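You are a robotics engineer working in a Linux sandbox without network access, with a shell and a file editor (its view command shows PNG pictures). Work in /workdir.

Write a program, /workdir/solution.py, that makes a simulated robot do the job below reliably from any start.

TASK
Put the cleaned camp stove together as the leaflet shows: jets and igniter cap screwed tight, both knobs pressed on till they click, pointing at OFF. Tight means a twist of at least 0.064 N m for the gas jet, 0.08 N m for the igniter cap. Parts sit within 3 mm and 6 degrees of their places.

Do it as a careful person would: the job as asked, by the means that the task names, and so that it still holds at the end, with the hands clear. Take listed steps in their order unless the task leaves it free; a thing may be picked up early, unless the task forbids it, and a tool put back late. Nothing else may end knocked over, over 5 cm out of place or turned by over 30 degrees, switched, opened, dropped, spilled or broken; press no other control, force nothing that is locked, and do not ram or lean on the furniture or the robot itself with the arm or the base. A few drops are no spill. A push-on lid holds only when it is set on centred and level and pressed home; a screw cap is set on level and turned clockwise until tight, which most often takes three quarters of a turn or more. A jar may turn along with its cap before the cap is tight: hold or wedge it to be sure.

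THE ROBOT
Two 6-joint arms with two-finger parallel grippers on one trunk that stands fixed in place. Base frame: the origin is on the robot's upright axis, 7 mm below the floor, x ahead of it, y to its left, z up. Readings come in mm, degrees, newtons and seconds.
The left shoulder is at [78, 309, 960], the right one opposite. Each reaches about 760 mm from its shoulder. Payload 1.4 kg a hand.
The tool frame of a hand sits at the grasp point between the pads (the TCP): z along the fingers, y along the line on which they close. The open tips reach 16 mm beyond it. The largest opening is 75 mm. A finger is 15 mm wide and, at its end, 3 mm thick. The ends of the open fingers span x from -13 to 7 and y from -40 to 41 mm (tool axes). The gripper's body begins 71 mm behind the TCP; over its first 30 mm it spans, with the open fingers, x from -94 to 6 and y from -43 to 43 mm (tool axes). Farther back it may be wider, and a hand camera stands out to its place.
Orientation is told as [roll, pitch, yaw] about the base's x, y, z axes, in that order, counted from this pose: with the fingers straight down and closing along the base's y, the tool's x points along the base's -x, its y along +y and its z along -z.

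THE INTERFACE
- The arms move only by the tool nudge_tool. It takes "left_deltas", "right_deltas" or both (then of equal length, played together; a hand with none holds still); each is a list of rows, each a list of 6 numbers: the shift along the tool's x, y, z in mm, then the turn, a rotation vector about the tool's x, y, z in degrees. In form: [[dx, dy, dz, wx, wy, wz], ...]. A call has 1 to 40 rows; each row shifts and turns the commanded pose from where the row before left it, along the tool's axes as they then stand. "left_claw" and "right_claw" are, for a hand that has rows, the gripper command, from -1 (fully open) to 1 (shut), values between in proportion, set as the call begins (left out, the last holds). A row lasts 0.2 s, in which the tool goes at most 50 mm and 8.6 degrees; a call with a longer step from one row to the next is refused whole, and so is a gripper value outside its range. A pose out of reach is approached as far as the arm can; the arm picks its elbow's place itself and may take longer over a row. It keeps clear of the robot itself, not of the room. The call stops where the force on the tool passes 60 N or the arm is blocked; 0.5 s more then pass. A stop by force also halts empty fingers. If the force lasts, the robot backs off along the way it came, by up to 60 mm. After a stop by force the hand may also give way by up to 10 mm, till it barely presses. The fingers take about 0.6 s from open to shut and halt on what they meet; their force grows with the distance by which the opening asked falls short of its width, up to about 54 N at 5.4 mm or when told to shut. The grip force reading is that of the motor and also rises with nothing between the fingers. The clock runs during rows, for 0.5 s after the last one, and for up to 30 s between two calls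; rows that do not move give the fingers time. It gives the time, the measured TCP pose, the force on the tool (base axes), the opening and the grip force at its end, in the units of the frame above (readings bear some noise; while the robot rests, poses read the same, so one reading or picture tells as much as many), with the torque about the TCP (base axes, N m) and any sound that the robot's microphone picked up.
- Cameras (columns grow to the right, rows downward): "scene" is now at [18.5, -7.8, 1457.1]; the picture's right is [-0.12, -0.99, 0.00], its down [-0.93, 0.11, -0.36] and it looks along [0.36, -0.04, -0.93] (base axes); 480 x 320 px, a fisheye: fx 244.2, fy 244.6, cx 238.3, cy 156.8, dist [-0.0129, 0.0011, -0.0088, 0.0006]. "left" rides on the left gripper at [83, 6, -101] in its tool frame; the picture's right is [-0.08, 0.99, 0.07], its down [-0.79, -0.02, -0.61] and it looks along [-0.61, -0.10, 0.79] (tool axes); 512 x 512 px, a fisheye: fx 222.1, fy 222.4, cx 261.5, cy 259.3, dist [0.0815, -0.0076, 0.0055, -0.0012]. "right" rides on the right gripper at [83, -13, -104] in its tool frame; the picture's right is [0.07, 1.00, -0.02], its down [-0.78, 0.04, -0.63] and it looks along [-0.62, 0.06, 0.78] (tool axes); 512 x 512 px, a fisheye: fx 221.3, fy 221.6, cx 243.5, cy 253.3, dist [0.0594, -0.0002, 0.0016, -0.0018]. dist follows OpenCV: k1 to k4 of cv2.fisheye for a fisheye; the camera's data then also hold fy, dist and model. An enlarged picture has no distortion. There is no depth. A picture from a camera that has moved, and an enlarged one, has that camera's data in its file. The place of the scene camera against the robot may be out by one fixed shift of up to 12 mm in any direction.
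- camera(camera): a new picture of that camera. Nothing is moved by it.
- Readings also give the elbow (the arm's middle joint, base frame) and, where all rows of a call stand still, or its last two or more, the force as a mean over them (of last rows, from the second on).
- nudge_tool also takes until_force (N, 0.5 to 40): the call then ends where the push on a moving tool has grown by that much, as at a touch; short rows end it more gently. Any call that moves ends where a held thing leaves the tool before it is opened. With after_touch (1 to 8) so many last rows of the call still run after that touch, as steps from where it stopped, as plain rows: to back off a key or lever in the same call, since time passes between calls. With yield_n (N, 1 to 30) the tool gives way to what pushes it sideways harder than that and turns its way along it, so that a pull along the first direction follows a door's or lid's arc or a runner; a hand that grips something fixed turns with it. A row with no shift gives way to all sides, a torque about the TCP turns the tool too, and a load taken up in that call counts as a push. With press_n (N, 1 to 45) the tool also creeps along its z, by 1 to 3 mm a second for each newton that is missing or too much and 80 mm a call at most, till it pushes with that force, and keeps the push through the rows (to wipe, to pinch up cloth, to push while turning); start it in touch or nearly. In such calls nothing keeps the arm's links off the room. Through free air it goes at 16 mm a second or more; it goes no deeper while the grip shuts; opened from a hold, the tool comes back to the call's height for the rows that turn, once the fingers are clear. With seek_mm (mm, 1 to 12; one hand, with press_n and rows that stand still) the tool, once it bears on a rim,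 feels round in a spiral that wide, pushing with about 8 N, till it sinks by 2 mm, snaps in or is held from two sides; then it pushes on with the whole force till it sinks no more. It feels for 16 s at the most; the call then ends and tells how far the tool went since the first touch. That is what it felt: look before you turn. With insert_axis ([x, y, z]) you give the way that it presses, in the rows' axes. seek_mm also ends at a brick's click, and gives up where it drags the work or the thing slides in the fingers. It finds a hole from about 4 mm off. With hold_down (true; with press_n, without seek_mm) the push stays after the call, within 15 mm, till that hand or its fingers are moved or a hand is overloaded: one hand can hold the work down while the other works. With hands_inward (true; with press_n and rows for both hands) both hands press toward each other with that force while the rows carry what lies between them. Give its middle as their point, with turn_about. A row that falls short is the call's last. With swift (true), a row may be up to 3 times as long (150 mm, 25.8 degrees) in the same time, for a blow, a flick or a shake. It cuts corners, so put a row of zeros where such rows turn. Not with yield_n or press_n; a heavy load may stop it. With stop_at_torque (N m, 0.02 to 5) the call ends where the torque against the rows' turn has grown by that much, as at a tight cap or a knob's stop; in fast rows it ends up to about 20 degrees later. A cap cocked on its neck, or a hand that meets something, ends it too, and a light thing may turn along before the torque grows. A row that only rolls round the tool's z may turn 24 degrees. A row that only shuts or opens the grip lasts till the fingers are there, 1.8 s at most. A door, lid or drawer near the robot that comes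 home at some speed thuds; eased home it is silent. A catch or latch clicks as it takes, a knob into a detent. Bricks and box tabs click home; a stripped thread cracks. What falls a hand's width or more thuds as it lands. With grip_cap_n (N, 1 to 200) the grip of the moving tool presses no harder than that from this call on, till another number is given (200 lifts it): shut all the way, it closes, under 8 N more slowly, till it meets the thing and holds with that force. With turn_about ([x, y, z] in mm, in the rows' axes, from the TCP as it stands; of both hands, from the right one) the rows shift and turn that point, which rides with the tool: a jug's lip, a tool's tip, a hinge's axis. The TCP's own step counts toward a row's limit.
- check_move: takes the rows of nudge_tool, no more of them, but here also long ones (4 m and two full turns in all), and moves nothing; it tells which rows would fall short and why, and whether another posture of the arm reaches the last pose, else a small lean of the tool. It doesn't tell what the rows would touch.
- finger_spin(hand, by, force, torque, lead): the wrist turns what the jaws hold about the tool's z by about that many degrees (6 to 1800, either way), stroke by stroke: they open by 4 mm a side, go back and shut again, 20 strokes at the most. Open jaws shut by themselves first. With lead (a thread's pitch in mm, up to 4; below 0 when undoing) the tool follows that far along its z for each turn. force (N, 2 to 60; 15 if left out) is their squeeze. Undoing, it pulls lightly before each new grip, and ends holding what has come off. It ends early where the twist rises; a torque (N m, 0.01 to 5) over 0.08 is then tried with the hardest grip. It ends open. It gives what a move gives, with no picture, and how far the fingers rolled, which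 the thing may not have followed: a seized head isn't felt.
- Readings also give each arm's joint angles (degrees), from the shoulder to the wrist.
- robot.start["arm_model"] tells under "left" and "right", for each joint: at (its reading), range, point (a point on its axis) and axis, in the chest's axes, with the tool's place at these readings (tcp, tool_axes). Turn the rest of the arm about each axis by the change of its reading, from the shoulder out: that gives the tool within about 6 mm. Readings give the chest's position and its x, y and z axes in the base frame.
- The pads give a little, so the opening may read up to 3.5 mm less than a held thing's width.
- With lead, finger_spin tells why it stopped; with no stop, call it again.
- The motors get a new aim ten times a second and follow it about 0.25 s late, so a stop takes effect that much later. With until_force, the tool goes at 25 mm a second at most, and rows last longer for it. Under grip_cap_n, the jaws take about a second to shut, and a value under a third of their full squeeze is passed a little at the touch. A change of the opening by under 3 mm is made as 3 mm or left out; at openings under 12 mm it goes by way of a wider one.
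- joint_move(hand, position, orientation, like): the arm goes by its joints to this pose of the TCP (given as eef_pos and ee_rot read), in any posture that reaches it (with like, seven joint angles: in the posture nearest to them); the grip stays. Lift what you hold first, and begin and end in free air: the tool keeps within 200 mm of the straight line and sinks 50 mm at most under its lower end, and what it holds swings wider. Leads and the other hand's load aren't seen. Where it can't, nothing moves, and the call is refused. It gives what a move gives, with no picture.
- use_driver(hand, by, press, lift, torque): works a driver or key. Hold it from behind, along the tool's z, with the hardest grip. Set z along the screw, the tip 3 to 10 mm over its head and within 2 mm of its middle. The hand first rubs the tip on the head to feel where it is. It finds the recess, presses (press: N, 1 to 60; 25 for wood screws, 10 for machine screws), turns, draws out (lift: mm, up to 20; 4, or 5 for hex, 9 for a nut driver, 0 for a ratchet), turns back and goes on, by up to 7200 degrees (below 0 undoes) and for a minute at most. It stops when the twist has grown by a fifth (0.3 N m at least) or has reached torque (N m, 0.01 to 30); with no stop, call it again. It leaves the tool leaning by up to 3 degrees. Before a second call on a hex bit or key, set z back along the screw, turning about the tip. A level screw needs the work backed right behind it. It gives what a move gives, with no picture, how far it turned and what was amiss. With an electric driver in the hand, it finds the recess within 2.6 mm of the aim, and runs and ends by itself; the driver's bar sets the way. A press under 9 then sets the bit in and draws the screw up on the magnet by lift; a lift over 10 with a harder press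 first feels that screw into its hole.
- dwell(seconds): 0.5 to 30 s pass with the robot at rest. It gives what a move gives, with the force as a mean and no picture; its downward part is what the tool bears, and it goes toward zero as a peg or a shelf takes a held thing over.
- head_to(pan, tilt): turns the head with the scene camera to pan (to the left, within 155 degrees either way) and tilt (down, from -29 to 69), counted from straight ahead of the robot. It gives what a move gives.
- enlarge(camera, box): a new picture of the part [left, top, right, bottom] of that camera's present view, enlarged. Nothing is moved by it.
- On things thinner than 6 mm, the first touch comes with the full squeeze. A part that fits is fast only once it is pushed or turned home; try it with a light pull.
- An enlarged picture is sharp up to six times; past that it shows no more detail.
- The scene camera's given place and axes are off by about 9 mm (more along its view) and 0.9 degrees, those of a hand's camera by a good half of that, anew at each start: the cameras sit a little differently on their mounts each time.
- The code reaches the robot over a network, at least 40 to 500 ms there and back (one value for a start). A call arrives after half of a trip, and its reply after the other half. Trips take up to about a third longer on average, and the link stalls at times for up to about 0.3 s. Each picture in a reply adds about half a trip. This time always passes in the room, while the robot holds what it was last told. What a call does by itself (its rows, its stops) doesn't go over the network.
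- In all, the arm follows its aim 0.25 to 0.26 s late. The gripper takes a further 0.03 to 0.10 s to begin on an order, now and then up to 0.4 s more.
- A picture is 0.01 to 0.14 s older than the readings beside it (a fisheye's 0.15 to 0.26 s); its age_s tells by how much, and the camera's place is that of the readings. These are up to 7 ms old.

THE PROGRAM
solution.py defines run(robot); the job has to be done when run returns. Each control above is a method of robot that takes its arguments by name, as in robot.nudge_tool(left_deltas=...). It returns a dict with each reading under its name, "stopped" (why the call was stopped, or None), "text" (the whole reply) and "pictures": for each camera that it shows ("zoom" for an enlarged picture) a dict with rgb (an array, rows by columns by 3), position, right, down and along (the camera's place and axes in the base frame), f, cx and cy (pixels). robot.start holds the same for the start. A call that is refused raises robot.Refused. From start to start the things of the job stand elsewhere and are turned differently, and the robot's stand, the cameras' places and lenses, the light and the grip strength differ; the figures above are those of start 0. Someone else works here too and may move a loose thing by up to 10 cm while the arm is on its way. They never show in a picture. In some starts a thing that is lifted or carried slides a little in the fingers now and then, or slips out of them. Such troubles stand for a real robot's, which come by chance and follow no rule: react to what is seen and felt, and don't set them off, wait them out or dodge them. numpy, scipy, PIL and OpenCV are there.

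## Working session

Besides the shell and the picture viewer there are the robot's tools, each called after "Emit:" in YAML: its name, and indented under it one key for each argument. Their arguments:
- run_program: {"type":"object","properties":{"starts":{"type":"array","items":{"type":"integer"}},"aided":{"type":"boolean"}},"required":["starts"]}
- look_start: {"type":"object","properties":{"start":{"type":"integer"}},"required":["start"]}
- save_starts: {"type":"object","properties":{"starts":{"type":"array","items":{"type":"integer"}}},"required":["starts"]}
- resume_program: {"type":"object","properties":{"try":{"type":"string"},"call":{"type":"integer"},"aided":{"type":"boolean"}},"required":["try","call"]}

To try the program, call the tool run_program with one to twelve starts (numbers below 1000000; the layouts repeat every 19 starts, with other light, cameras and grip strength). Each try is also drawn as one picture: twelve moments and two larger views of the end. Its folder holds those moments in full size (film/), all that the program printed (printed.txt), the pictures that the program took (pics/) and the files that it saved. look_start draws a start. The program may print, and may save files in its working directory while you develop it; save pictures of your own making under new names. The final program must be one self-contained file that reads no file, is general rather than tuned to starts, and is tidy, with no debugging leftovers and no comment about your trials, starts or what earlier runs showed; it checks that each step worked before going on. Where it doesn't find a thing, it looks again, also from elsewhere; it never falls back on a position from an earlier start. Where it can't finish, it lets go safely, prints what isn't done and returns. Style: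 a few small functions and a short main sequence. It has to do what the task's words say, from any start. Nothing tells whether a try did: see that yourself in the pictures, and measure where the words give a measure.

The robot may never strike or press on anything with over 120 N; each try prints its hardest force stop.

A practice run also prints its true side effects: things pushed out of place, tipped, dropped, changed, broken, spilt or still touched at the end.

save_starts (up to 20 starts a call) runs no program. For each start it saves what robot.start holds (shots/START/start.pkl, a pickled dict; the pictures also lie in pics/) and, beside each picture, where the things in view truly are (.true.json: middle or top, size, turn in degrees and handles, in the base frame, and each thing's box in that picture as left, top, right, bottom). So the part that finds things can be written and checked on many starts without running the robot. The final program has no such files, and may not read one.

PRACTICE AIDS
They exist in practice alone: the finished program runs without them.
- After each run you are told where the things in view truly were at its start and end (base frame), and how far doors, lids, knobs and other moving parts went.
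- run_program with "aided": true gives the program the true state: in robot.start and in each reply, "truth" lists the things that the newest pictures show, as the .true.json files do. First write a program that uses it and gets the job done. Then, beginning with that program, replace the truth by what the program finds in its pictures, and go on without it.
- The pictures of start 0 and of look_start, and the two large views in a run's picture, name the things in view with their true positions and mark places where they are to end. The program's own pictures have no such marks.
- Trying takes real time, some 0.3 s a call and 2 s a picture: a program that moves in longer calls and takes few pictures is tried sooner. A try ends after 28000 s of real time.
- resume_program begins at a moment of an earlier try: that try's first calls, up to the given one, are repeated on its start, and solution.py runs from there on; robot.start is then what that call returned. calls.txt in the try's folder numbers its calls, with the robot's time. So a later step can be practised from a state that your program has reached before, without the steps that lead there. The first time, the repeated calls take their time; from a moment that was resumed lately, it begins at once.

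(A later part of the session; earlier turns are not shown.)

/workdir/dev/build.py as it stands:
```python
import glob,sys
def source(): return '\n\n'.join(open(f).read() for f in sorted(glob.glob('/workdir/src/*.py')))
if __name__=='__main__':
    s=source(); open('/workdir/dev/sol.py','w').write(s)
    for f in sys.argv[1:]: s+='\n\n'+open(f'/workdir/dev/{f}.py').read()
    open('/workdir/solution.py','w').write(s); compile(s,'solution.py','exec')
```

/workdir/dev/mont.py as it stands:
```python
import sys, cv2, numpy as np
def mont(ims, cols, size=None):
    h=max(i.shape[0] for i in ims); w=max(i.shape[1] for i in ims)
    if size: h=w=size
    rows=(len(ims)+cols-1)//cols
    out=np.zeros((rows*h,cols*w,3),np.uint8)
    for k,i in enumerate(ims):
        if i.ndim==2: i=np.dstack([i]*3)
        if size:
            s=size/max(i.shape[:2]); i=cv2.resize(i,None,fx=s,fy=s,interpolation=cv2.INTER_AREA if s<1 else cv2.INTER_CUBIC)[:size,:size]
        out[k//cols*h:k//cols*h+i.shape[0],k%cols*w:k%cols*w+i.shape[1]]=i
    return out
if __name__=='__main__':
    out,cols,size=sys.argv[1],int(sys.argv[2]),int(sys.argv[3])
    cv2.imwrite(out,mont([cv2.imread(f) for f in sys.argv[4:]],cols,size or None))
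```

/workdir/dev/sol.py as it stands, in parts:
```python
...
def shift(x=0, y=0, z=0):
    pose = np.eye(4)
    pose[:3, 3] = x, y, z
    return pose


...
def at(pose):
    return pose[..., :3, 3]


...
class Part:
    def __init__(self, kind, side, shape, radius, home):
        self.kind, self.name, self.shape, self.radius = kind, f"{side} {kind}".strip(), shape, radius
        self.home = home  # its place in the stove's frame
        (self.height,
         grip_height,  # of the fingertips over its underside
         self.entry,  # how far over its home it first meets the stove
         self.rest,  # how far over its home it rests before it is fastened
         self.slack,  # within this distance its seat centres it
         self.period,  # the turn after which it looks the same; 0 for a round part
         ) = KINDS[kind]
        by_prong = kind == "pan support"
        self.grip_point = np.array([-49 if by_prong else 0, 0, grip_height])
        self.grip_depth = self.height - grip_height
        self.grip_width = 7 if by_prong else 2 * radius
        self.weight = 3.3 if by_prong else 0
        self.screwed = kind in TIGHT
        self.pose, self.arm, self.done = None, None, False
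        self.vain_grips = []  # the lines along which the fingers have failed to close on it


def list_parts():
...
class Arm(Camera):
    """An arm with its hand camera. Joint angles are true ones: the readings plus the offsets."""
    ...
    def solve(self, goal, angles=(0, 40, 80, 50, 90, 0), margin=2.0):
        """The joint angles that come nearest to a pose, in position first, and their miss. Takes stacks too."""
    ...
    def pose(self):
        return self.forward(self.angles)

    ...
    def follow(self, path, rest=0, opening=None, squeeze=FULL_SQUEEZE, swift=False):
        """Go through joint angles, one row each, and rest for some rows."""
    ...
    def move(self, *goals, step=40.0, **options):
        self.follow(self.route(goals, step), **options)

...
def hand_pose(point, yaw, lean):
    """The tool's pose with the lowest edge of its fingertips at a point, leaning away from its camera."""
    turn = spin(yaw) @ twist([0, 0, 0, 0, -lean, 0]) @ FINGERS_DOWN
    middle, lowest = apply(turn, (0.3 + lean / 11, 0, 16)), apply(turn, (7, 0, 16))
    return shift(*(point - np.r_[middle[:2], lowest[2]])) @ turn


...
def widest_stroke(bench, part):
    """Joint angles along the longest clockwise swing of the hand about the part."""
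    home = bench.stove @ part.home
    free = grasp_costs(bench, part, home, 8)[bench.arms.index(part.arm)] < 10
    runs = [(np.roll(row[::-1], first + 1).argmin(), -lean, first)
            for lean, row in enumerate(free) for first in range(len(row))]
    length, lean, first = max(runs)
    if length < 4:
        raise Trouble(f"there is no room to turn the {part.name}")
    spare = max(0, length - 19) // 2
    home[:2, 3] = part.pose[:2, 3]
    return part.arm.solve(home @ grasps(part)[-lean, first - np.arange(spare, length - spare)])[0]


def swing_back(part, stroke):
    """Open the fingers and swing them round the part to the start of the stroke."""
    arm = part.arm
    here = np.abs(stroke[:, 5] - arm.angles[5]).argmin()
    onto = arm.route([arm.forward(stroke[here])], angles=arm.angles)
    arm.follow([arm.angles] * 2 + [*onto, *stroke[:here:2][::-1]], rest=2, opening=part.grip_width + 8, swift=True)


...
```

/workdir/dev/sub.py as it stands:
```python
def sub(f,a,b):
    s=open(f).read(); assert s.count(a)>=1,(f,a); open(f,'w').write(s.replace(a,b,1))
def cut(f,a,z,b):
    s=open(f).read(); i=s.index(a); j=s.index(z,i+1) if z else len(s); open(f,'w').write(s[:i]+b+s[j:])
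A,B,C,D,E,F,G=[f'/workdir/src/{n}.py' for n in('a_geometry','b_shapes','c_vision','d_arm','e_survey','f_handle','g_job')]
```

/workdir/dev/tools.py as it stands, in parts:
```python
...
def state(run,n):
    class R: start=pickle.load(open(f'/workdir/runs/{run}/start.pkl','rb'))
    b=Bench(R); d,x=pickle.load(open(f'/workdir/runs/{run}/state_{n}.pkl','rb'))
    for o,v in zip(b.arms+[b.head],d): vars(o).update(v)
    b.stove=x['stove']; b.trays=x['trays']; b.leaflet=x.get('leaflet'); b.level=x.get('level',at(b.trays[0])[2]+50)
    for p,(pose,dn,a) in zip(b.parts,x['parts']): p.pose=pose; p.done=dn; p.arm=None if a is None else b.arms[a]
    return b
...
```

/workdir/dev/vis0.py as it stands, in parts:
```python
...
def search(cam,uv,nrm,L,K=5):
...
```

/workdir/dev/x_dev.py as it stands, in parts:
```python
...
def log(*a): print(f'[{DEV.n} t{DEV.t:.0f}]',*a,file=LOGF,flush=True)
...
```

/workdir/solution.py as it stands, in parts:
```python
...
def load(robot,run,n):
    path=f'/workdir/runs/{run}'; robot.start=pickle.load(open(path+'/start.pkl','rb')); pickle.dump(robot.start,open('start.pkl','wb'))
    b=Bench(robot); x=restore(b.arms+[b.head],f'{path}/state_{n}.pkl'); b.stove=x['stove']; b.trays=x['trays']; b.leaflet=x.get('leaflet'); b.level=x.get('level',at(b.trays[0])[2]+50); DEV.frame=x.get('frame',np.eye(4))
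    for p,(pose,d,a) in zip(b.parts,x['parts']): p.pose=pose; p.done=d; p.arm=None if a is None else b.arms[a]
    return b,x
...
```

```bash
cd /workdir && python3 - <<'EOF'
import glob,re,numpy as np
rows=[]
for f in sorted(glob.glob('runs/04[0-4]*/log.txt')):
    cur=None
    for l in open(f):
        m=re.search(r'PLAN (.*?(?:jet|igniter cap)) (left|right).*HOME \[(.*?)\]',l)
        if m: cur=dict(run=f.split('/')[1],name=m[1],arm=m[2],slips=0,offs=[],free=None,n=0,stroke=None); rows.append(cur)
        elif 'PLAN' in l: cur=None
        if cur is None: continue
        if '] stroke' in l: cur['stroke']=np.array(re.findall(r'-?[\d.]+',l.split('stroke')[1]),float)
        if 'TEXT' in l and 'left the tool' in l and cur['stroke'] is not None: cur['slips']+=1
        m=re.search(r'twist.*off \[(.*?)\]',l)
        if m:
            o=np.array(m[1].split(),float)
            if cur['free'] is None: cur['free']=o
            else: cur['offs'].append(o)
        if 'regrip' in l: cur['n']+=1
out=[]
for r in rows:
    s=r['stroke']
    if s is None or 'jet' not in r['name']: continue
    sh=np.array([78,309 if r['arm']=='left' else -309]); d=s[1:3]-sh
    out.append((np.hypot(*d),f"L{int(r['run'].split('start')[1])%19:<2} {r['arm'][0]} n{s[0]:.0f} lean {-s[5]:.0f} from {s[6]-np.degrees(np.arctan2(d[1],d[0])):.0f} slips {r['slips']} regrips {r['n']} expected {np.ceil(102/(s[0]-1))+len(r['offs']):.0f} {[o.astype(int).tolist()[:3] for o in r['offs'][-2:]]}"))
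for a,b in sorted(out)[22:]: print(round(a),b)
EOF
```

```text
541 L5  l n13 lean 30 from 63 slips 0 regrips 11 expected 11 [[5, 4, 4], [3, 3, 3]]
544 L4  l n11 lean 35 from 53 slips 0 regrips 13 expected 14 [[4, 3, 2], [3, 2, 1]]
544 L4  l n12 lean 35 from 53 slips 0 regrips 11 expected 12 [[2, 3, 4], [6, 6, 4]]
547 L15 l n14 lean 35 from 66 slips 0 regrips 11 expected 11 [[2, 0, 1], [3, 1, 2]]
550 L4  r n14 lean 35 from 63 slips 0 regrips 10 expected 10 [[0, -2, -2], [0, -1, 1]]
551 L15 l n14 lean 40 from 66 slips 0 regrips 10 expected 10 [[3, 1, 2], [-1, -2, -2]]
554 L4  r n14 lean 35 from 64 slips 0 regrips 10 expected 10 [[4, 4, 3], [6, 6, 8]]
556 L13 r n13 lean 30 from 59 slips 0 regrips 12 expected 12 [[1, -1, 0], [0, -3, -3]]
557 L3  r n14 lean 40 from 64 slips 0 regrips 10 expected 10 [[2, 2, 3], [-1, -2, 0]]
558 L15 r n9 lean 40 from 36 slips 0 regrips 16 expected 16 [[1, 1, 3], [2, 3, 4]]
560 L15 l n14 lean 40 from 67 slips 0 regrips 11 expected 11 [[1, -2, 0], [0, -2, -1]]
561 L16 r n13 lean 35 from 56 slips 5 regrips 22 expected 11 [[-1, 3, 3], [0, 4, 3]]
561 L1  l n13 lean 40 from 63 slips 0 regrips 11 expected 11 [[1, 1, 0], [-1, -2, -2]]
563 L17 r n11 lean 40 from 50 slips 0 regrips 13 expected 14 [[0, 0, 0], [2, 1, 2]]
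563 L16 r n13 lean 35 from 55 slips 2 regrips 12 expected 12 [[1, 2, 4], [1, 4, 6]]
563 L15 l n14 lean 35 from 65 slips 0 regrips 10 expected 10 [[2, 1, 2], [1, 2, 2]]
568 L1  l n13 lean 40 from 62 slips 0 regrips 12 expected 12 [[1, -1, 1], [3, 0, 0]]
569 L18 l n11 lean 40 from 52 slips 0 regrips 15 expected 16 [[1, 1, 3], [2, 3, 5]]
572 L3  l n11 lean 40 from 51 slips 0 regrips 12 expected 13 [[4, 3, 4], [5, 4, 4]]
573 L2  l n11 lean 35 from 52 slips 0 regrips 13 expected 14 [[1, -2, -3], [2, -1, -1]]
575 L15 l n14 lean 40 from 69 slips 0 regrips 10 expected 10 [[0, -1, -1], [0, -2, -2]]
575 L2  l n11 lean 40 from 53 slips 0 regrips 12 expected 13 [[4, 3, 4], [0, 0, 0]]
576 L15 r n9 lean 40 from 39 slips 0 regrips 15 expected 15 [[-1, -2, -2], [-1, -3, -2]]
576 L2  l n11 lean 40 from 51 slips 0 regrips 13 expected 14 [[0, -2, -3], [-3, -6, -6]]
584 L15 r n9 lean 40 from 38 slips 0 regrips 16 expected 16 [[-1, 0, 0], [-4, -5, -6]]
584 L15 r n9 lean 40 from 39 slips 0 regrips 11 expected 13 []
585 L15 r n8 lean 40 from 32 slips 0 regrips 17 expected 17 [[0, 0, 0], [2, 3, 2]]
589 L12 r n8 lean 40 from 33 slips 0 regrips 18 expected 18 [[3, 1, 1], [0, 1, 2]]
589 L2  l n11 lean 40 from 51 slips 0 regrips 12 expected 13 [[3, 1, 1], [-1, -4, -3]]
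590 L9  l n10 lean 40 from 47 slips 0 regrips 14 expected 15 [[1, 0, 0], [2, 2, 1]]
590 L2  l n12 lean 40 from 56 slips 0 regrips 11 expected 12 [[4, 3, 3], [3, 0, 1]]
590 L2  l n11 lean 40 from 49 slips 0 regrips 12 expected 13 [[1, -1, 0], [1, -1, 0]]
592 L9  l n10 lean 40 from 46 slips 0 regrips 13 expected 14 [[0, -1, 0], [2, 0, 2]]
597 L6  l n8 lean 40 from 40 slips 0 regrips 17 expected 17 [[0, -1, -1], [0, 0, 2]]
601 L0  r n6 lean 40 from 34 slips 0 regrips 23 expected 24 [[1, -1, -2], [3, 0, 1]]
601 L10 r n7 lean 40 from 26 slips 0 regrips 20 expected 20 [[2, 0, 2], [0, -3, -1]]
603 L10 r n6 lean 40 from 27 slips 0 regrips 23 expected 24 [[2, 1, 1], [0, -3, -2]]
603 L10 r n8 lean 40 from 35 slips 0 regrips 17 expected 17 [[2, 1, 1], [0, 0, 1]]
606 L2  r n7 lean 40 from 31 slips 0 regrips 17 expected 19 [[3, 3, 5], [0, 0, 1]]
610 L0  r n6 lean 40 from 34 slips 0 regrips 23 expected 24 [[2, -1, -2], [1, -1, 0]]
610 L2  r n9 lean 40 from 44 slips 0 regrips 18 expected 16 [[-2, 2, 4], [0, 3, 5]]
614 L0  r n6 lean 35 from 25 slips 0 regrips 24 expected 25 [[0, 0, 2], [2, 0, 1]]
617 L10 r n7 lean 40 from 36 slips 0 regrips 19 expected 19 [[2, 1, 1], [2, 1, 2]]
618 L2  r n8 lean 40 from 36 slips 0 regrips 17 expected 17 [[-2, -1, 1], [-2, -1, 2]]
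625 L0  r n6 lean 40 from 35 slips 0 regrips 23 expected 24 [[1, 0, 1], [2, 2, 2]]
629 L2  r n7 lean 40 from 33 slips 0 regrips 17 expected 19 [[-1, -1, 0], [0, 3, 3]]
638 L2  r n7 lean 40 from 32 slips 0 regrips 19 expected 19 [[3, 5, 6], [-2, -2, 1]]
640 L2  r n8 lean 40 from 40 slips 0 regrips 17 expected 17 [[0, 1, 4], [2, 3, 5]]
```

```bash
cd /workdir && grep "fit#" runs/044_start168/log.txt | awk -F'[][ ]+' '$2>=135 && $2<=175' | cut -c1-110; ls runs/044_start168/pics | grep png | sort -n | awk -F_ '$1>=150 && $1<=215' | tr '\n' ' '; sed -n 136,176p runs/044_start168/calls.txt | awk '{printf "%s:%s ",$1,$4}'
```

```text
[137 t225]   fit#53 attempt 0.63 [ 0.95 -2.74 -1.05  0.12 -0.05 -0.26]
[137 t225]   fit#54 trace_part 0.73 [-0.13  0.11  0.09  0.14  0.08  0.  ]
[145 t236]   fit#55 attempt 0.64 [ 0.75  0.19 -0.27  0.07 -0.01  0.13]
[145 t236]   fit#56 trace_part 0.75 [-0.13 -0.28  0.11  0.13  0.04  0.  ]
[152 t245]   fit#57 attempt 0.65 [-0.17  0.51  0.16  0.06 -0.13 -0.12]
[152 t245]   fit#58 trace_part 0.74 [-0.06  0.31  0.01  0.25  0.26  0.  ]
[159 t254]   fit#59 attempt 0.64 [-2.98  3.91  1.77  0.12 -0.16  0.51]
[159 t254]   fit#60 attempt 0.64 [-2.99  3.92  1.76  0.12 -0.16  0.51]
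[159 t254]   fit#61 attempt 0.64 [-0.    0.02 -0.    0.12 -0.15  0.01]
[159 t254]   fit#62 trace_part 0.66 [-0.07  0.32  0.06 -0.03 -0.04 -0.  ]
[164 t264]   fit#63 attempt 0.65 [ 0.48 -2.08 -0.74  0.09 -0.07 -0.61]
[164 t264]   fit#64 trace_part 0.76 [-0.14 -0.35  0.16  0.16  0.03  0.  ]
[171 t272]   fit#65 attempt 0.65 [-1.82  2.54  0.49  0.03 -0.05 -0.76]
[171 t272]   fit#66 trace_part 0.65 [-0.1   0.84  0.15  0.06 -0.03  0.  ]
162_right.png 163_zoom.png 171_right.png 172_zoom.png 178_right.png 180_zoom.png 186_right.png 187_zoom.png 192_right.png 193_zoom.png 199_right.png 200_zoom.png 207_right.png 208_zoom.png 212_right.png 213_zoom.png 136:camera 137:enlarge 138:nudge_tool 139:nudge_tool 140:nudge_tool 141:nudge_tool 142:joint_move 143:nudge_tool 144:camera 145:enlarge 146:nudge_tool 147:nudge_tool 148:nudge_tool 149:nudge_tool 150:nudge_tool 151:camera 152:enlarge 153:nudge_tool 154:nudge_tool 155:nudge_tool 156:joint_move 157:nudge_tool 158:camera 159:enlarge 160:nudge_tool 161:nudge_tool 162:nudge_tool 163:camera 164:enlarge 165:nudge_tool 166:nudge_tool 167:nudge_tool 168:joint_move 169:nudge_tool 170:camera 171:enlarge 172:nudge_tool 173:nudge_tool 174:nudge_tool 175:joint_move 176:nudge_tool 
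```

```bash
cd /workdir/runs/044_start168/pics && python3 /workdir/dev/mont.py /tmp/m.png 3 420 162_right.png 163_zoom.png 172_zoom.png 180_zoom.png 187_zoom.png 200_zoom.png
```

```text
(no output)
```

View /tmp/m.png

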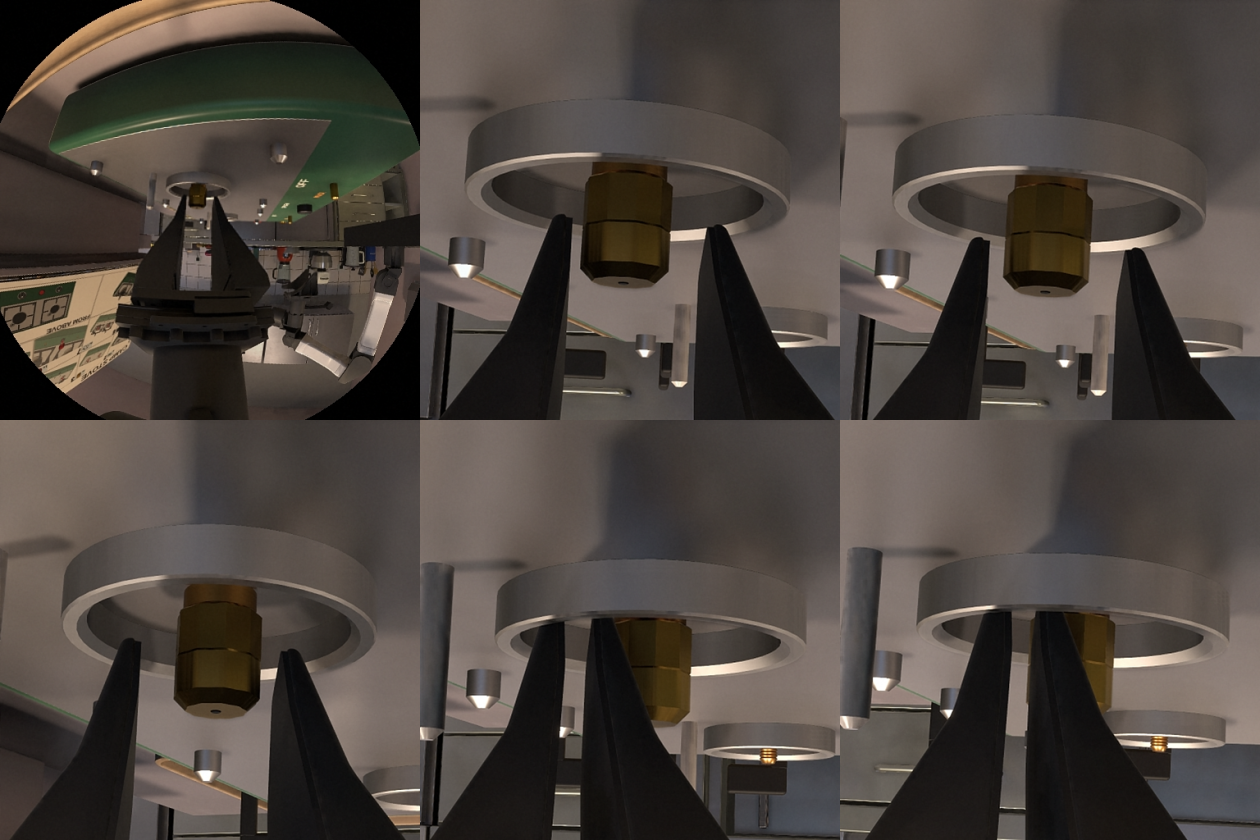

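```bash
cd /workdir && PYTHONPATH=dev python3 - <<'EOF'
from sub import *
sub(B,'''failed to close on it
''','''failed to close on it
        self.deeper = 0  # how much lower the fingers take it to turn it, once they have slipped off it
''')
sub(F,'''    home[:2, 3] = part.pose[:2, 3]
''','''    home[:3, 3] = *at(part.pose)[:2], at(home)[2] - part.deeper
''')
sub(F,'''    """Open the fingers and swing them round the part to the start of the stroke."""
    arm = part.arm
''','''    """Open the fingers, from above if they have slipped off the part, and swing them to the start of the stroke."""
    arm = part.arm
    if arm.opening < part.grip_width - 3.5:
        part.deeper = min(part.deeper + 2, 3.5)
        arm.move(shift(0, 0, part.grip_depth + 12) @ arm.pose, step=10)
        arm.follow([], rest=1, opening=part.grip_width + 8)
''')
EOF
for x in 135:707 168:369 168:422 173:477; do s=${x%:*}; n=${x#*:}; dev/R 044_start$s $((n-6)) $((n+16)) 150 | grep -v "fit#" | grep "seen\|held\|stage\|TROUBLE\|spot\|weight" | tail -6; echo; done; python3 dev/build.py x_dev x_a
```

```text
[701 t1134] stage [-0. -0. -0.] [-0.52 -0.71 -0.8]
[705 t1139] seen small burner cap [1.5 5.2 -0.7 0. 2.6] to go [-0.82 -1.08 -1.34]
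[707 t1143] TEXT nudge_tool stopped in row 5 (right hand): the held thing left the tool; the commanded pose is now the measured one
[708 t1144] TROUBLE stopped in row 5 (right hand): the held thing left the tool; the commanded pose is now the measured one

[365 t623] seen large flame ring [-1. -3.1 0.5 0. 0.8] to go [-1.16 -1.13 0.13]
[368 t626] held 56.5 [-0.9 -3.9 1.4 0. 1.3] rose [-3.35 -0.18 27.57]
[369 t628] TEXT nudge_tool stopped in row 4 (right hand): the held thing left the tool; the commanded pose is now the measured one
[370 t629] TROUBLE stopped in row 4 (right hand): the held thing left the tool; the commanded pose is now the measured one

[418 t682] seen small flame ring [-3.8 1.4 0.9 0. 0.7] to go [-0.23 3.58 -1.22]
[420 t684] seen small flame ring [-4. 1.3 0.9 0. 0.7] to go [-0.24 1. -1.59]
[422 t688] TEXT nudge_tool stopped in row 6 (left hand): the held thing left the tool; the commanded pose is now the measured one
[423 t689] TROUBLE stopped in row 6 (left hand): the held thing left the tool; the commanded pose is now the measured one

[471 t964] seen large flame ring [1.5 1. 0.3 0. 0.3] to go [-2.76 1.76 -3.54]
[473 t967] seen large flame ring [1.2 1. 0.5 0. 0.5] to go [-2.32 0.98 -1.05]
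[475 t970] seen large flame ring [1.1 0.9 0.4 0. 0.5] to go [0.99 -1.29 1.2]
[477 t974] TEXT nudge_tool stopped in row 6 (right hand): the held thing left the tool; the commanded pose is now the measured one
[478 t975] TROUBLE stopped in row 6 (right hand): the held thing left the tool; the commanded pose is now the measured one
```

```bash
cd /workdir && python3 - <<'EOF'
import glob,re
n=0
for f in sorted(glob.glob('runs/0[34]*/log.txt')):
    L=open(f).read().split('\n'); n+=1; part=None; state=''
    for i,l in enumerate(L):
        m=re.search(r'PLAN (.*?) (left|right)',l)
        if m: part=m[1]; state='plan'
        for k in('] seen','] held','] hover','] lowered','] regrip','] PULL','] stroke'):
            if k in l: state=k[2:]
        if '] stage' in l and state.startswith('held'): state+='+'
        if 'TROUBLE' in l and ('left the tool' in l or 'not in the hand' in l):
            heard=[x.split('TEXT')[1][-60:] for x in L[i-3:i+6] if 'heard' in x]
            again=[re.sub(r'\s+',' ',x.split('] ',1)[1]) for x in L[i:i+80] if re.search(r'\] (again|spot) '+part,x)][:2]
            print(f.split('/')[1],part,state,re.findall(r'row \d+',l),heard,[a.replace(part,'')[:12] for a in again])
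print(n,'runs')
EOF
```

```text
031_start2 small flame ring held ['row 4'] [] ['again  0.7 [']
033_start10 large pan support held ['row 6'] [] ['again  0.21 ', 'spot  1.7 [ ']
036_start20 igniter cap seen ['row 5'] [] ['again  0.76 ']
038_start40 large burner cap held ['row 4'] [] ['again  0.75 ']
038_start41 small pan support held ['row 4'] [] ['again  0.44 ', 'spot  1.56 [']
038_start47 small burner head seen ['row 6'] [] ['again  0.68 ']
038_start56 large burner head seen ['row 6'] [] ['again  0.66 ']
039_start29 small flame ring seen ['row 6'] [] ['again  0.63 ']
040_start15 small burner cap held ['row 2'] [] ['again  0.76 ']
042_start127 small burner head held ['row 4'] [] ['again  0.26 ', 'spot  1.42 [']
042_start131 large burner head held ['row 4'] [] ['again  0.67 ']
044_start135 small burner cap seen ['row 5'] [] ['again  0.76 ']
044_start168 large flame ring held ['row 4'] [] ['again  0.69 ']
044_start168 small flame ring seen ['row 6'] [] ['again  0.59 ']
044_start173 large flame ring seen ['row 6'] [] ['again  0.65 ']
85 runs
```

Emit:
run_program:
  starts: [149,168,187,206,225]
  aided: true

```text
start 149: the program ran to its end; ended at 1341 s after 670 calls; force stops 0; side effects: none; picture: runs/045_start149/film.png
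truly, at the start (base frame, mm): camp stove middle [552.0, 35.0, 795.0], turned -86.0 degrees; small burner head middle [497.0, 351.0, 773.0], turned -16.0 degrees; small flame ring middle [397.0, 403.0, 773.0], turned -179.0 degrees; small burner cap middle [430.0, 327.0, 770.0], turned -163.0 degrees; pan support middle [629.0, 310.0, 789.0], turned -101.0 degrees; large burner head middle [528.0, -290.0, 773.0], turned 101.0 degrees; large flame ring middle [465.0, -371.0, 773.0], turned -96.0 degrees; large burner cap middle [453.0, -286.0, 770.0], turned -163.0 degrees; pan support middle [643.0, -234.0, 789.0], turned 20.0 degrees; gas knob middle [423.0, 265.0, 776.0], turned 96.0 degrees; gas knob middle [465.0, -204.0, 776.0], turned -142.0 degrees; igniter cap middle [477.0, 426.0, 772.0], turned -4.0 degrees; beige parts tray middle [540.0, 345.0, 764.0], turned -86.0 degrees; beige parts tray middle [584.0, -273.0, 764.0], turned -86.0 degrees
truly, at the end (base frame, mm): camp stove middle [547.0, 32.0, 795.0], turned -88.0 degrees; small burner head middle [567.0, 111.0, 818.0], turned -88.0 degrees; small flame ring middle [562.0, 115.0, 832.0], turned 150.0 degrees; small burner cap middle [562.0, 115.0, 845.0], turned -175.0 degrees; pan support middle [563.0, 115.0, 834.0], turned -88.0 degrees; large burner head middle [572.0, -51.0, 818.0], turned -87.0 degrees; large flame ring middle [569.0, -49.0, 832.0], turned -37.0 degrees; large burner cap middle [570.0, -48.0, 845.0], turned -144.0 degrees; pan support middle [569.0, -49.0, 834.0], turned 3.0 degrees; gas knob middle [457.0, 111.0, 821.0], turned -88.0 degrees; gas knob middle [463.0, -53.0, 821.0], turned -87.0 degrees; igniter cap middle [460.0, 29.0, 817.0], turned -3.0 degrees;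 beige parts tray middle [540.0, 345.0, 764.0], turned -86.0 degrees; beige parts tray middle [584.0, -273.0, 764.0], turned -86.0 degrees

start 168: the program ran to its end; ended at 1023 s after 643 calls; force stops 0; side effects: none; picture: runs/045_start168/film.png
truly, at the start (base frame, mm): camp stove middle [552.0, 35.0, 795.0], turned -86.0 degrees; small burner head middle [497.0, 351.0, 773.0], turned -16.0 degrees; small flame ring middle [397.0, 403.0, 773.0], turned -179.0 degrees; small burner cap middle [430.0, 327.0, 770.0], turned -163.0 degrees; pan support middle [629.0, 310.0, 789.0], turned -101.0 degrees; large burner head middle [528.0, -290.0, 773.0], turned 101.0 degrees; large flame ring middle [465.0, -371.0, 773.0], turned -96.0 degrees; large burner cap middle [453.0, -286.0, 770.0], turned -163.0 degrees; pan support middle [643.0, -234.0, 789.0], turned 20.0 degrees; gas jet middle [490.0, 250.0, 770.0], turned -106.0 degrees; gas knob middle [423.0, 265.0, 776.0], turned 96.0 degrees; gas jet middle [517.0, -174.0, 770.0], turned -35.0 degrees; gas knob middle [465.0, -204.0, 776.0], turned -142.0 degrees; igniter cap middle [477.0, 426.0, 772.0], turned -4.0 degrees; beige parts tray middle [540.0, 345.0, 764.0], turned -86.0 degrees; beige parts tray middle [584.0, -273.0, 764.0], turned -86.0 degrees
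truly, at the end (base frame, mm): camp stove middle [551.0, 36.0, 795.0], turned -86.0 degrees; small burner head middle [567.0, 115.0, 818.0], turned -86.0 degrees; small flame ring middle [564.0, 119.0, 832.0], turned 151.0 degrees; small burner cap middle [564.0, 119.0, 845.0], turned -173.0 degrees; pan support middle [563.0, 119.0, 834.0], turned -86.0 degrees; large burner head middle [578.0, -47.0, 818.0], turned -86.0 degrees; large flame ring middle [574.0, -44.0, 832.0], turned -26.0 degrees; large burner cap middle [574.0, -44.0, 845.0], turned -142.0 degrees; pan support middle [574.0, -44.0, 834.0], turned 4.0 degrees; gas knob middle [458.0, 111.0, 821.0], turned -86.0 degrees; gas knob middle [469.0, -52.0, 821.0], turned -85.0 degrees; igniter cap middle [463.0, 30.0, 817.0], turned 1.0 degrees; beige parts tray middle [540.0, 345.0, 764.0], turned -86.0 degrees; beige parts tray middle [584.0, -273.0, 764.0], turned -86.0 degrees

start 187: the program ran to its end; ended at 1175 s after 719 calls; force stops 0; side effects: none; picture: runs/045_start187/film.png
truly, at the start (base frame, mm): camp stove middle [552.0, 35.0, 795.0], turned -86.0 degrees; small burner head middle [497.0, 351.0, 773.0], turned -16.0 degrees; small flame ring middle [397.0, 403.0, 773.0], turned -179.0 degrees; small burner cap middle [430.0, 327.0, 770.0], turned -163.0 degrees; pan support middle [629.0, 310.0, 789.0], turned -101.0 degrees; large burner head middle [528.0, -290.0, 773.0], turned 101.0 degrees; large flame ring middle [465.0, -371.0, 773.0], turned -96.0 degrees; large burner cap middle [453.0, -286.0, 770.0], turned -163.0 degrees; pan support middle [643.0, -234.0, 789.0], turned 20.0 degrees; gas jet middle [490.0, 250.0, 770.0], turned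 -106.0 degrees; gas knob middle [423.0, 265.0, 776.0], turned 96.0 degrees; gas knob middle [465.0, -204.0, 776.0], turned -142.0 degrees; igniter cap middle [477.0, 426.0, 772.0], turned -4.0 degrees; beige parts tray middle [540.0, 345.0, 764.0], turned -86.0 degrees; beige parts tray middle [584.0, -273.0, 764.0], turned -86.0 degrees
truly, at the end (base frame, mm): camp stove middle [550.0, 35.0, 795.0], turned -87.0 degrees; small burner head middle [567.0, 115.0, 818.0], turned -86.0 degrees; small flame ring middle [563.0, 117.0, 832.0], turned 151.0 degrees; small burner cap middle [564.0, 117.0, 845.0], turned -173.0 degrees; pan support middle [563.0, 117.0, 834.0], turned -86.0 degrees; large burner head middle [576.0, -48.0, 818.0], turned -86.0 degrees; large flame ring middle [574.0, -45.0, 832.0], turned -26.0 degrees; large burner cap middle [574.0, -44.0, 845.0], turned -143.0 degrees; pan support middle [573.0, -45.0, 834.0], turned 4.0 degrees; gas knob middle [457.0, 112.0, 821.0], turned -87.0 degrees; gas knob middle [467.0, -52.0, 821.0], turned -86.0 degrees; igniter cap middle [462.0, 30.0, 817.0], turned -1.0 degrees; beige parts tray middle [540.0, 345.0, 764.0], turned -86.0 degrees; beige parts tray middle [584.0, -273.0, 764.0], turned -86.0 degrees

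start 206: the program ran to its end; ended at 1278 s after 700 calls; force stops 0; side effects: none; picture: runs/045_start206/film.png
truly, at the start (base frame, mm): camp stove middle [552.0, 35.0, 795.0], turned -86.0 degrees; small burner head middle [497.0, 351.0, 773.0], turned -16.0 degrees; small flame ring middle [397.0, 403.0, 773.0], turned -179.0 degrees; small burner cap middle [430.0, 327.0, 770.0], turned -163.0 degrees; pan support middle [629.0, 310.0, 789.0], turned -101.0 degrees; large burner head middle [528.0, -290.0, 773.0], turned 101.0 degrees; large flame ring middle [465.0, -371.0, 773.0], turned -96.0 degrees; large burner cap middle [453.0, -286.0, 770.0], turned -163.0 degrees; pan support middle [643.0, -234.0, 789.0], turned 20.0 degrees; gas knob middle [423.0, 265.0, 776.0], turned 96.0 degrees; gas knob middle [465.0, -204.0, 776.0], turned -142.0 degrees; igniter cap middle [477.0, 426.0, 772.0], turned -4.0 degrees; beige parts tray middle [540.0, 345.0, 764.0], turned -86.0 degrees; beige parts tray middle [584.0, -273.0, 764.0], turned -86.0 degrees
truly, at the end (base frame, mm): camp stove middle [551.0, 35.0, 795.0], turned -86.0 degrees; small burner head middle [569.0, 114.0, 818.0], turned -86.0 degrees; small flame ring middle [565.0, 118.0, 832.0], turned 155.0 degrees; small burner cap middle [560.0, 120.0, 851.0], turned 106.0 degrees; pan support middle [564.0, 119.0, 834.0], turned -86.0 degrees; large burner head middle [578.0, -48.0, 818.0], turned -85.0 degrees; large flame ring middle [574.0, -45.0, 832.0], turned -25.0 degrees; large burner cap middle [574.0, -46.0, 845.0], turned -127.0 degrees; pan support middle [575.0, -45.0, 834.0], turned 4.0 degrees; gas knob middle [458.0, 111.0, 821.0], turned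 -87.0 degrees; gas knob middle [469.0, -52.0, 821.0], turned -85.0 degrees; igniter cap middle [464.0, 29.0, 817.0], turned -11.0 degrees; beige parts tray middle [540.0, 345.0, 764.0], turned -86.0 degrees; beige parts tray middle [584.0, -273.0, 764.0], turned -86.0 degrees

start 225: the program ran to its end; ended at 1288 s after 749 calls; force stops 0; side effects: none; picture: runs/045_start225/film.png
truly, at the start (base frame, mm): camp stove middle [552.0, 35.0, 795.0], turned -86.0 degrees; small burner head middle [497.0, 351.0, 773.0], turned -16.0 degrees; small flame ring middle [397.0, 403.0, 773.0], turned -179.0 degrees; small burner cap middle [430.0, 327.0, 770.0], turned -163.0 degrees; pan support middle [629.0, 310.0, 789.0], turned -101.0 degrees; large burner head middle [528.0, -290.0, 773.0], turned 101.0 degrees; large flame ring middle [465.0, -371.0, 773.0], turned -96.0 degrees; large burner cap middle [453.0, -286.0, 770.0], turned -163.0 degrees; pan support middle [643.0, -234.0, 789.0], turned 20.0 degrees; gas knob middle [423.0, 265.0, 776.0], turned 96.0 degrees; gas jet middle [517.0, -174.0, 770.0], turned -35.0 degrees; gas knob middle [465.0, -204.0, 776.0], turned -142.0 degrees; igniter cap middle [477.0, 426.0, 772.0], turned -4.0 degrees; beige parts tray middle [540.0, 345.0, 764.0], turned -86.0 degrees; beige parts tray middle [584.0, -273.0, 764.0], turned -86.0 degrees
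truly, at the end (base frame, mm): camp stove middle [547.0, 33.0, 795.0], turned -87.0 degrees; small burner head middle [566.0, 112.0, 818.0], turned -88.0 degrees; small flame ring middle [561.0, 116.0, 832.0], turned 149.0 degrees; small burner cap middle [562.0, 116.0, 845.0], turned -174.0 degrees; pan support middle [562.0, 116.0, 834.0], turned -87.0 degrees; large burner head middle [572.0, -50.0, 818.0], turned -87.0 degrees; large flame ring middle [568.0, -48.0, 832.0], turned -30.0 degrees; large burner cap middle [568.0, -47.0, 845.0], turned -145.0 degrees; pan support middle [570.0, -48.0, 834.0], turned 2.0 degrees; gas knob middle [456.0, 111.0, 821.0], turned -89.0 degrees; gas knob middle [463.0, -52.0, 821.0], turned -87.0 degrees; igniter cap middle [460.0, 30.0, 817.0], turned -3.0 degrees; beige parts tray middle [540.0, 345.0, 764.0], turned -86.0 degrees; beige parts tray middle [584.0, -273.0, 764.0], turned -86.0 degrees
```

```bash
cd /workdir && dev/S2 045 | sed 's/stopped in //; s/: the held thing left the tool//' | tr '\n' ' '; echo; dev/T 045; awk '/PLAN small burner cap/{p=1} /PLAN igniter/{p=0} p' runs/045_start206/log.txt | grep -v "stage\|STATE\|fit#" | sed 's/  */ /g' | cut -c1-135
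```

```text
== 045_start149 hovers 14 stopovers 2 [107] row 2 (right hand) [108] TROUBLE row 2 (right hand) [172] row 6 (right hand) [181] row 6 (right hand) == 045_start168 hovers 15 stopovers 2 [125] row 8 (right hand) == 045_start187 hovers 14 stopovers 3 [120] row 5 (right hand) [160] row 6 (right hand) [283] row 6 (right hand) [284] TROUBLE row 6 (right hand) [347] TROUBLE the small burner head is not where it was expected == 045_start206 hovers 16 stopovers 2 [326] row 4 (left hand) [327] TROUBLE row 4 (left hand) [371] TROUBLE the large burner cap is not where it was expected [421] row 4 (left hand) [422] TROUBLE row 4 (left hand) == 045_start225 hovers 14 stopovers 2 [65] row 2 (right hand) [66] TEXT joint_move stopped (right hand) [66] TROUBLE row 2 (right hand) [242] row 5 (right hand) [302] row 12 (left hand) 
045_start149 0 0 0 
045_start168 0 0 0 
045_start187 1 0 0 
045_start206 0 1 0 
045_start225 0 0 0 
[410 t746] PLAN small burner cap left 2.8 2.8 [441. 332. 792. -0. -25. -6.] HOME [572. 125. 869. -0. -25. -16.]
[417 t761] seen small burner cap [-2. 3. 0.9 0. 1.3] to go [-0.39 1.59 -0.7 ]
[420 t766] held 45.6 [-1. 2.5 1.3 0. 0.9] rose [-3.86 0.26 27.57]
[421 t768] TEXT nudge_tool stopped in row 4 (left hand): the held thing left the tool; the commanded pose is now the measured one
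[422 t769] TROUBLE stopped in row 4 (left hand): the held thing left the tool; the commanded pose is now the measured one
[429 t777] stove [np.float64(0.27), np.float64(0.7)]
[435 t777] again igniter cap 0.7 [ 1.5 0.6 -0.3 0. 0. ]
[436 t777] again small pan support 0.72 [ 1.4 -1. -0.3 0.2 0. ]
[437 t777] again large pan support 0.74 [-0.4 -1.4 -0.3 -0.3 0. ]
[438 t777] again small burner cap 0.08 [-27.7 40.7 -0.3 0. 0. ]
[438 t777] spot small burner cap 1.62 [ 2.8 1.2 -0.3 0. 0. ]
[439 t777] again small gas knob 0.22 [11.5 29.1 -0.3 2.9 0. ]
[439 t777] spot small gas knob 1.63 [ 0.8 0.2 -0.3 0.6 0. ]
[440 t777] again large gas knob 0.74 [-0.1 -0.6 -0.3 -0.2 0. ]
[440 t777] PLAN small burner cap left 2.7 2.7 [463. 288. 792. 0. -25. 14.] HOME [573. 122. 868. 0. -25. -16.]
[446 t800] seen small burner cap [-1.8 0.6 3.6 0. 0.4] to go [ 0.04 -0.06 0.25]
[449 t805] held 45.6 [-1.4 1. 3.7 0. 0.8] rose [-3.16 -0.13 27.29]
[453 t810] hover gap [ 0.5 -2.3 15.8 -1. 0.1 -0.1] true [ 1. -1.6 12.3 -168. ] sc [0.73 0.61]
[456 t814] lowered gap [ 1.5 3.9 8.8 1.5 0. -0. ] true [ 1.3 3.4 5.3 -168. ] sc [0.7 0.67] F [-3.3 1.7 4.2] M [ 0.02 0. -0.05] lag [ 0.
[459 t818] hover gap [ 0.8 -4.9 14.5 -0.4 -0.1 -0.1] true [ 0.8 -4.6 11.3 -168. ] sc [0.73 0.6 ]
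[462 t822] lowered gap [ 1.4 3.2 8.6 1.4 -0.2 -0.1] true [ 1.2 2.4 5.3 -168. ] sc [0.7 0.66] F [ 1.3 -0.7 7.2] M [0.02 0.09 0. ] lag [-
[465 t826] hover gap [-1.6 -5.4 5.9 0.2 -0.5 0.1] true [ -1.2 -4.5 8.3 -168. ] sc [0.56 0.57]
[468 t830] lowered gap [-0.5 -1.4 1.5 0.4 -0.2 -0.3] true [ -1.1 -2.5 5.3 -168. ] sc [0.56 0.58] F [-6.4 1.9 2. ] M [ 0. -0.06 0.04] la
[472 t836] LEFT small burner cap gap [-0.4 -0.9 -0.5 -0.3 0.1 -0. ] true [ -1.2 -3.5 5.3 -168. ] sc [0.47 0.51]
[472 t836] PLAN large pan support right 3.0 3.0 [ 603. -250. 816. 0. -25. 19.] HOME [533. -46. 862. 0. -25. 3.]
[479 t852] seen large pan support [-1. 0.3 0.3 0.1 0.4] to go [-4.17 -1.63 -8.09]
[481 t856] seen large pan support [-0.7 -1.6 0.3 -0.1 0.4] to go [-1.8 -1.49 -3.46]
[483 t858] seen large pan support [-0.7 -2.4 0.1 -0.2 0.4] to go [-0.98 -1.41 -0.79]
[485 t863] weight 0.8091127044406399 [ -6.32 -1.98 -11.88]
[486 t863] held 5.5 [ 0.4 -1. 3.9 -0.5 1.9] rose [ 6.19 1.95 42.26]
[490 t869] hover gap [-3.9 -0.4 27.4 -2.2 1.1 0. ] true [-3.5 0.3 25. 90. ] sc [0.66 0.68]
[493 t874] lowered gap [ 0.7 -0.7 -0.2 -0.1 0. 0.1] true [ 0.5 -0. 0. 90. ] sc [0.67 0.68] F [-1.9 -0.5 2.3] M [-0.07 0.08 -0.05] lag [
[497 t880] LEFT large pan support gap [-0.5 -0.5 -0.2 -0. 0. 0.1] true [-0.5 0.1 0. 90. ] sc [0.66 0.71]
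[497 t880] PLAN small pan support left 2.6 2.6 [592. 322. 816. 0. -25. -11.] HOME [522. 119. 862. -0. -25. 4.]
[504 t896] seen small pan support [-0.1 3.1 2.1 0.2 0.6] to go [-1.37 2.04 -1.73]
[506 t899] seen small pan support [0.1 3.3 2.3 0.2 0.7] to go [-0.24 2. 1.12]
[508 t903] weight 2.163048573806743 [-3.21 -0.07 -5.38]
[509 t903] held 5.9 [1. 3.5 3.7 0.3 1.6] rose [ 3.06 -0.34 35.72]
[513 t910] hover gap [ 3.3 -0.7 27.7 0.4 -0.7 -0.4] true [ 3. -0.7 27. 0. ] sc [0.71 0.69]
[516 t914] lowered gap [-0.4 -0.2 0.2 0. 0. 0.3] true [-0.9 0.5 0. 0. ] sc [0.72 0.7 ] F [ 1.5 -0.4 5.2] M [0.04 0.21 0.03] lag [-0.29 
[520 t921] LEFT small pan support gap [-0.4 0. -0. 0.1 -0.1 0.3] true [-0.9 0.5 0. 0. ] sc [0.7 0.71]
```

```bash
cd /workdir/runs/045_start206 && grep "fit#" log.txt | awk -F'[][ ]+' '($2==417||$2==446||$2==443||$2==468||$2==472)' | cut -c1-45; k(){ grep "fit#" log.txt | grep "^\[$1 " | grep trace_part | tail -1 | sed 's/.*fit#\([0-9]*\).*/\1/' | xargs printf "dbg/%04d_0.jpg"; }; python3 /workdir/dev/mont.py /tmp/m.png 3 380 $(k 414) $(k 417) $(k 420) $(k 443) $(k 446) $(k 472)
```

```text
[417 t761]   fit#170 trace_part 0.67 [-0.25  
[443 t796]   fit#183 trace_part 0.72 [-4.34  
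[446 t800]   fit#184 trace_part 0.71 [-0.26 -
[468 t830]   fit#197 attempt 0.69 [-1.19 -0.7
[468 t830]   fit#198 trace_part 0.56 [ 1.78 -
[468 t830]   fit#199 trace_part 0.58 [ 3.6  -
[472 t836]   fit#200 attempt 0.69 [ 0.26 -1.8
[472 t836]   fit#201 trace_part 0.47 [-0.96  
[472 t836]   fit#202 trace_part 0.51 [-1.76  
```

View /tmp/m.png

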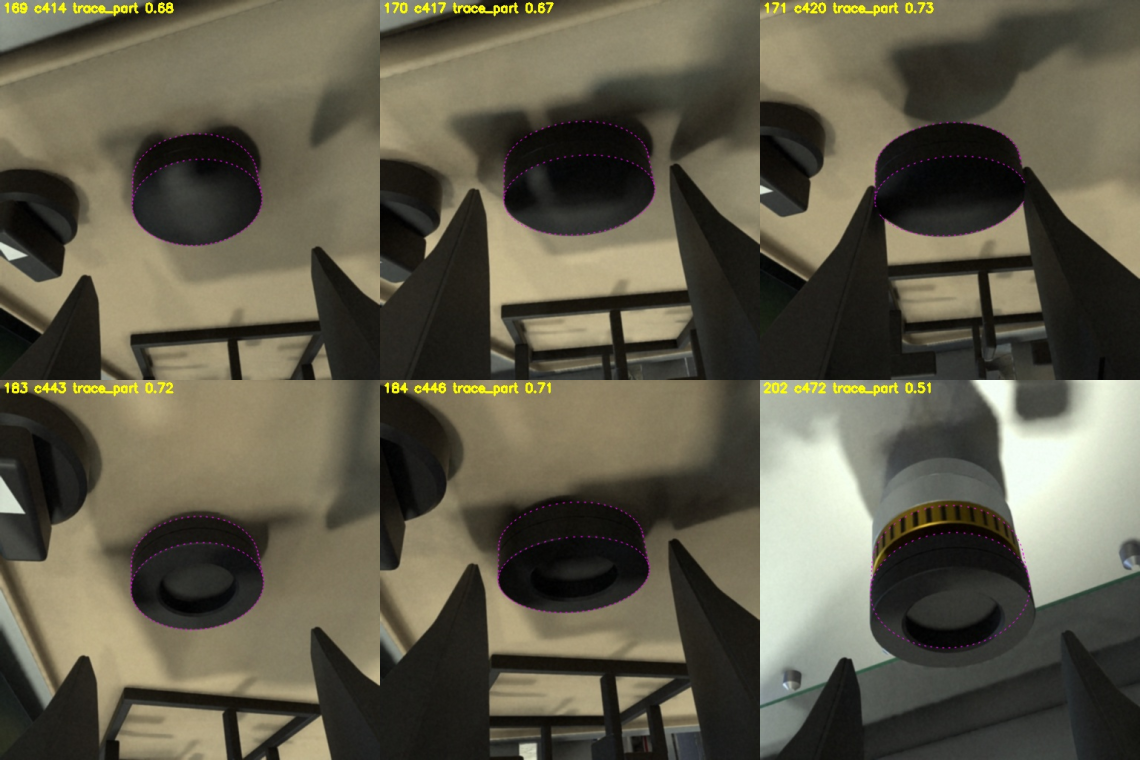

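```bash
cd /workdir
for x in 149:107 225:65 187:283 206:326; do s=${x%:*}; n=${x#*:}; dev/R 045_start$s $((n-8)) $((n+3)) 125 | grep -v "fit#\|STATE\|stage\|TROUBLE" | tail -4; echo; done; grep -h "STATE" runs/045_start206/log.txt | sed -n 8,13p | tr '\n' ' '; cat dev/x_c.py; python3 -c "
import pickle;s=pickle.load(open('runs/045_start206/start.pkl','rb'));print(s['arm_model']['left']['range'])"
```

```text
[104 t239] regrip gap [-0.8 0.2 0.3 0.2 0.1 -0.] true [-0.5 0.1 0.8 174.] sc [0.52 0.73]
[107 t250] TEXT nudge_tool stopped in row 2 (right hand): the held thing left the tool; the commanded pose is now the measure

[59 t100] stroke 13 [583.63 -31.87 849.76 0.1 -34.8 84.79] [579.03 -21.93 849.73 -0.25 -35.03 -35.01]
[62 t102] regrip gap [-0.7 0.3 2.7 -0.2 0.2 -0.] true [-0.5 0.1 2.8 -37.] sc [0.56 0.72]
[65 t113] TEXT nudge_tool stopped in row 2 (right hand): the held thing left the tool; the commanded pose is now the measured
[66 t114] TEXT joint_move stopped (right hand): the held thing left the tool; the commanded pose is now the measured one

[281 t500] seen large burner head [-1.5 0.6 0.7 0.6 0.4] to go [0.08 0.88 -1.08]
[283 t505] TEXT nudge_tool stopped in row 6 (right hand): the held thing left the tool; the commanded pose is now the measure

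[320 t619] seen small flame ring [-2.7 2.7 1. 0. 0.8] to go [-2.47 2.03 0.57]
[322 t621] seen small flame ring [-3. 2.5 1. 0. 0.8] to go [-1.43 0.84 -1.13]
[325 t626] held 44.9 [-2.3 2.1 0.9 0. 0.7] rose [-1.37 -1.04 27.98]
[326 t628] TEXT nudge_tool stopped in row 4 (left hand): the held thing left the tool; the commanded pose is now the measured

[367 t680] STATE 367 [390 t700] STATE 390 [410 t746] STATE 410 [440 t777] STATE 440 [472 t836] STATE 472 [497 t880] STATE 497 def run(robot):
    t=robot.start['time_s']; robot=Spy(robot); b,x=load(robot,*(('040_start86',620) if t<1300 else ('040_start91',828)))
    assemble(b)
    p=max((p for p in b.parts if 'knob' in p.name),key=lambda p:at(p.pose)[0]); a=p.arm; a.heard=''; b.clear(but=a)
    _,top=easiest_reach([a], apply(p.pose, p.height * UP), (0, 0), b.obstacles(but=p)); travel(b,a,shift(0,0,30)@top); inspect(b,p,True)
    with suppress(Trouble): press_on(b,p)
    check(b,p); b.clear()
[[-148.0, 173.0], [-88.0, 118.0], [0.0, 0.0], [2.0, 175.0], [-88.0, 88.0], [2.0, 178.0], [-118.0, 118.0]]
```

```bash
cd /workdir/runs && ls 045_start225/film | tr '\n' ' '; ls 045_start225/pics | grep png | sort -n | awk -F_ '$1>=68 && $1<=100' | tr '\n' ' '; sed -n 58,68p 045_start225/calls.txt | tr '\n' ';'; cd ../dev; cat > /tmp/t.py <<'EOF'
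import sys; sys.path.insert(0,'/workdir/dev')
from sol import *
import pickle
np.set_printoptions(precision=0,suppress=True,linewidth=200)
class R: start=pickle.load(open('/workdir/runs/045_start225/start.pkl','rb'))
import glob
f=sorted(glob.glob('/workdir/runs/045_start225/state_*.pkl'),key=lambda f:int(f.split('_')[-1][:-4]))[0]
d,x=pickle.load(open(f,'rb')); a=Arm(R,'right'); vars(a).update(d[1]); print('leaflet',at(x['leaflet']),a.offsets)
for yaw in (85,75,65,45,25,-5,-35): print(yaw,a.solve(hand_pose(np.array([583,-28,840.]),yaw,35))[0])
EOF
python3 /tmp/t.py
```

```text
00_0s.png 01_48s.png 02_97s.png 03_140s.png 04_197s.png 05_317s.png 06_447s.png 07_693s.png 08_812s.png 09_951s.png 10_1171s.png 11_1288s.png 070_right.png 071_zoom.png 074_right.png 076_zoom.png 087_scene.png 088_zoom.png 089_zoom.png 090_zoom.png 091_zoom.png 092_zoom.png 093_zoom.png 094_zoom.png 095_zoom.png 096_zoom.png 097_zoom.png 098_zoom.png 099_zoom.png 100_zoom.png 58 97.3 s enlarge;59 99.9 s nudge_tool;60 102.2 s nudge_tool;61 102.3 s camera;62 102.5 s enlarge;63 109.1 s nudge_tool;64 111.1 s nudge_tool;65 112.7 s nudge_tool;66 113.5 s joint_move;67 114.5 s nudge_tool;68 116.9 s nudge_tool;leaflet [733.  72. 920.] [ 2. -0.  1.  2.  2. -0.]
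85 [ 22.  62.  45.  56.  59. -58.]
75 [ 22.  56.  56.  44.  63. -47.]
65 [ 23.  52.  64.  36.  67. -36.]
45 [ 26.  48.  73.  25.  79. -16.]
25 [28. 47. 75. 23. 92.  3.]
-5 [ 32.  51.  67.  33. 110.  32.]
-35 [ 34.  67.  34.  64. 122.  65.]
```

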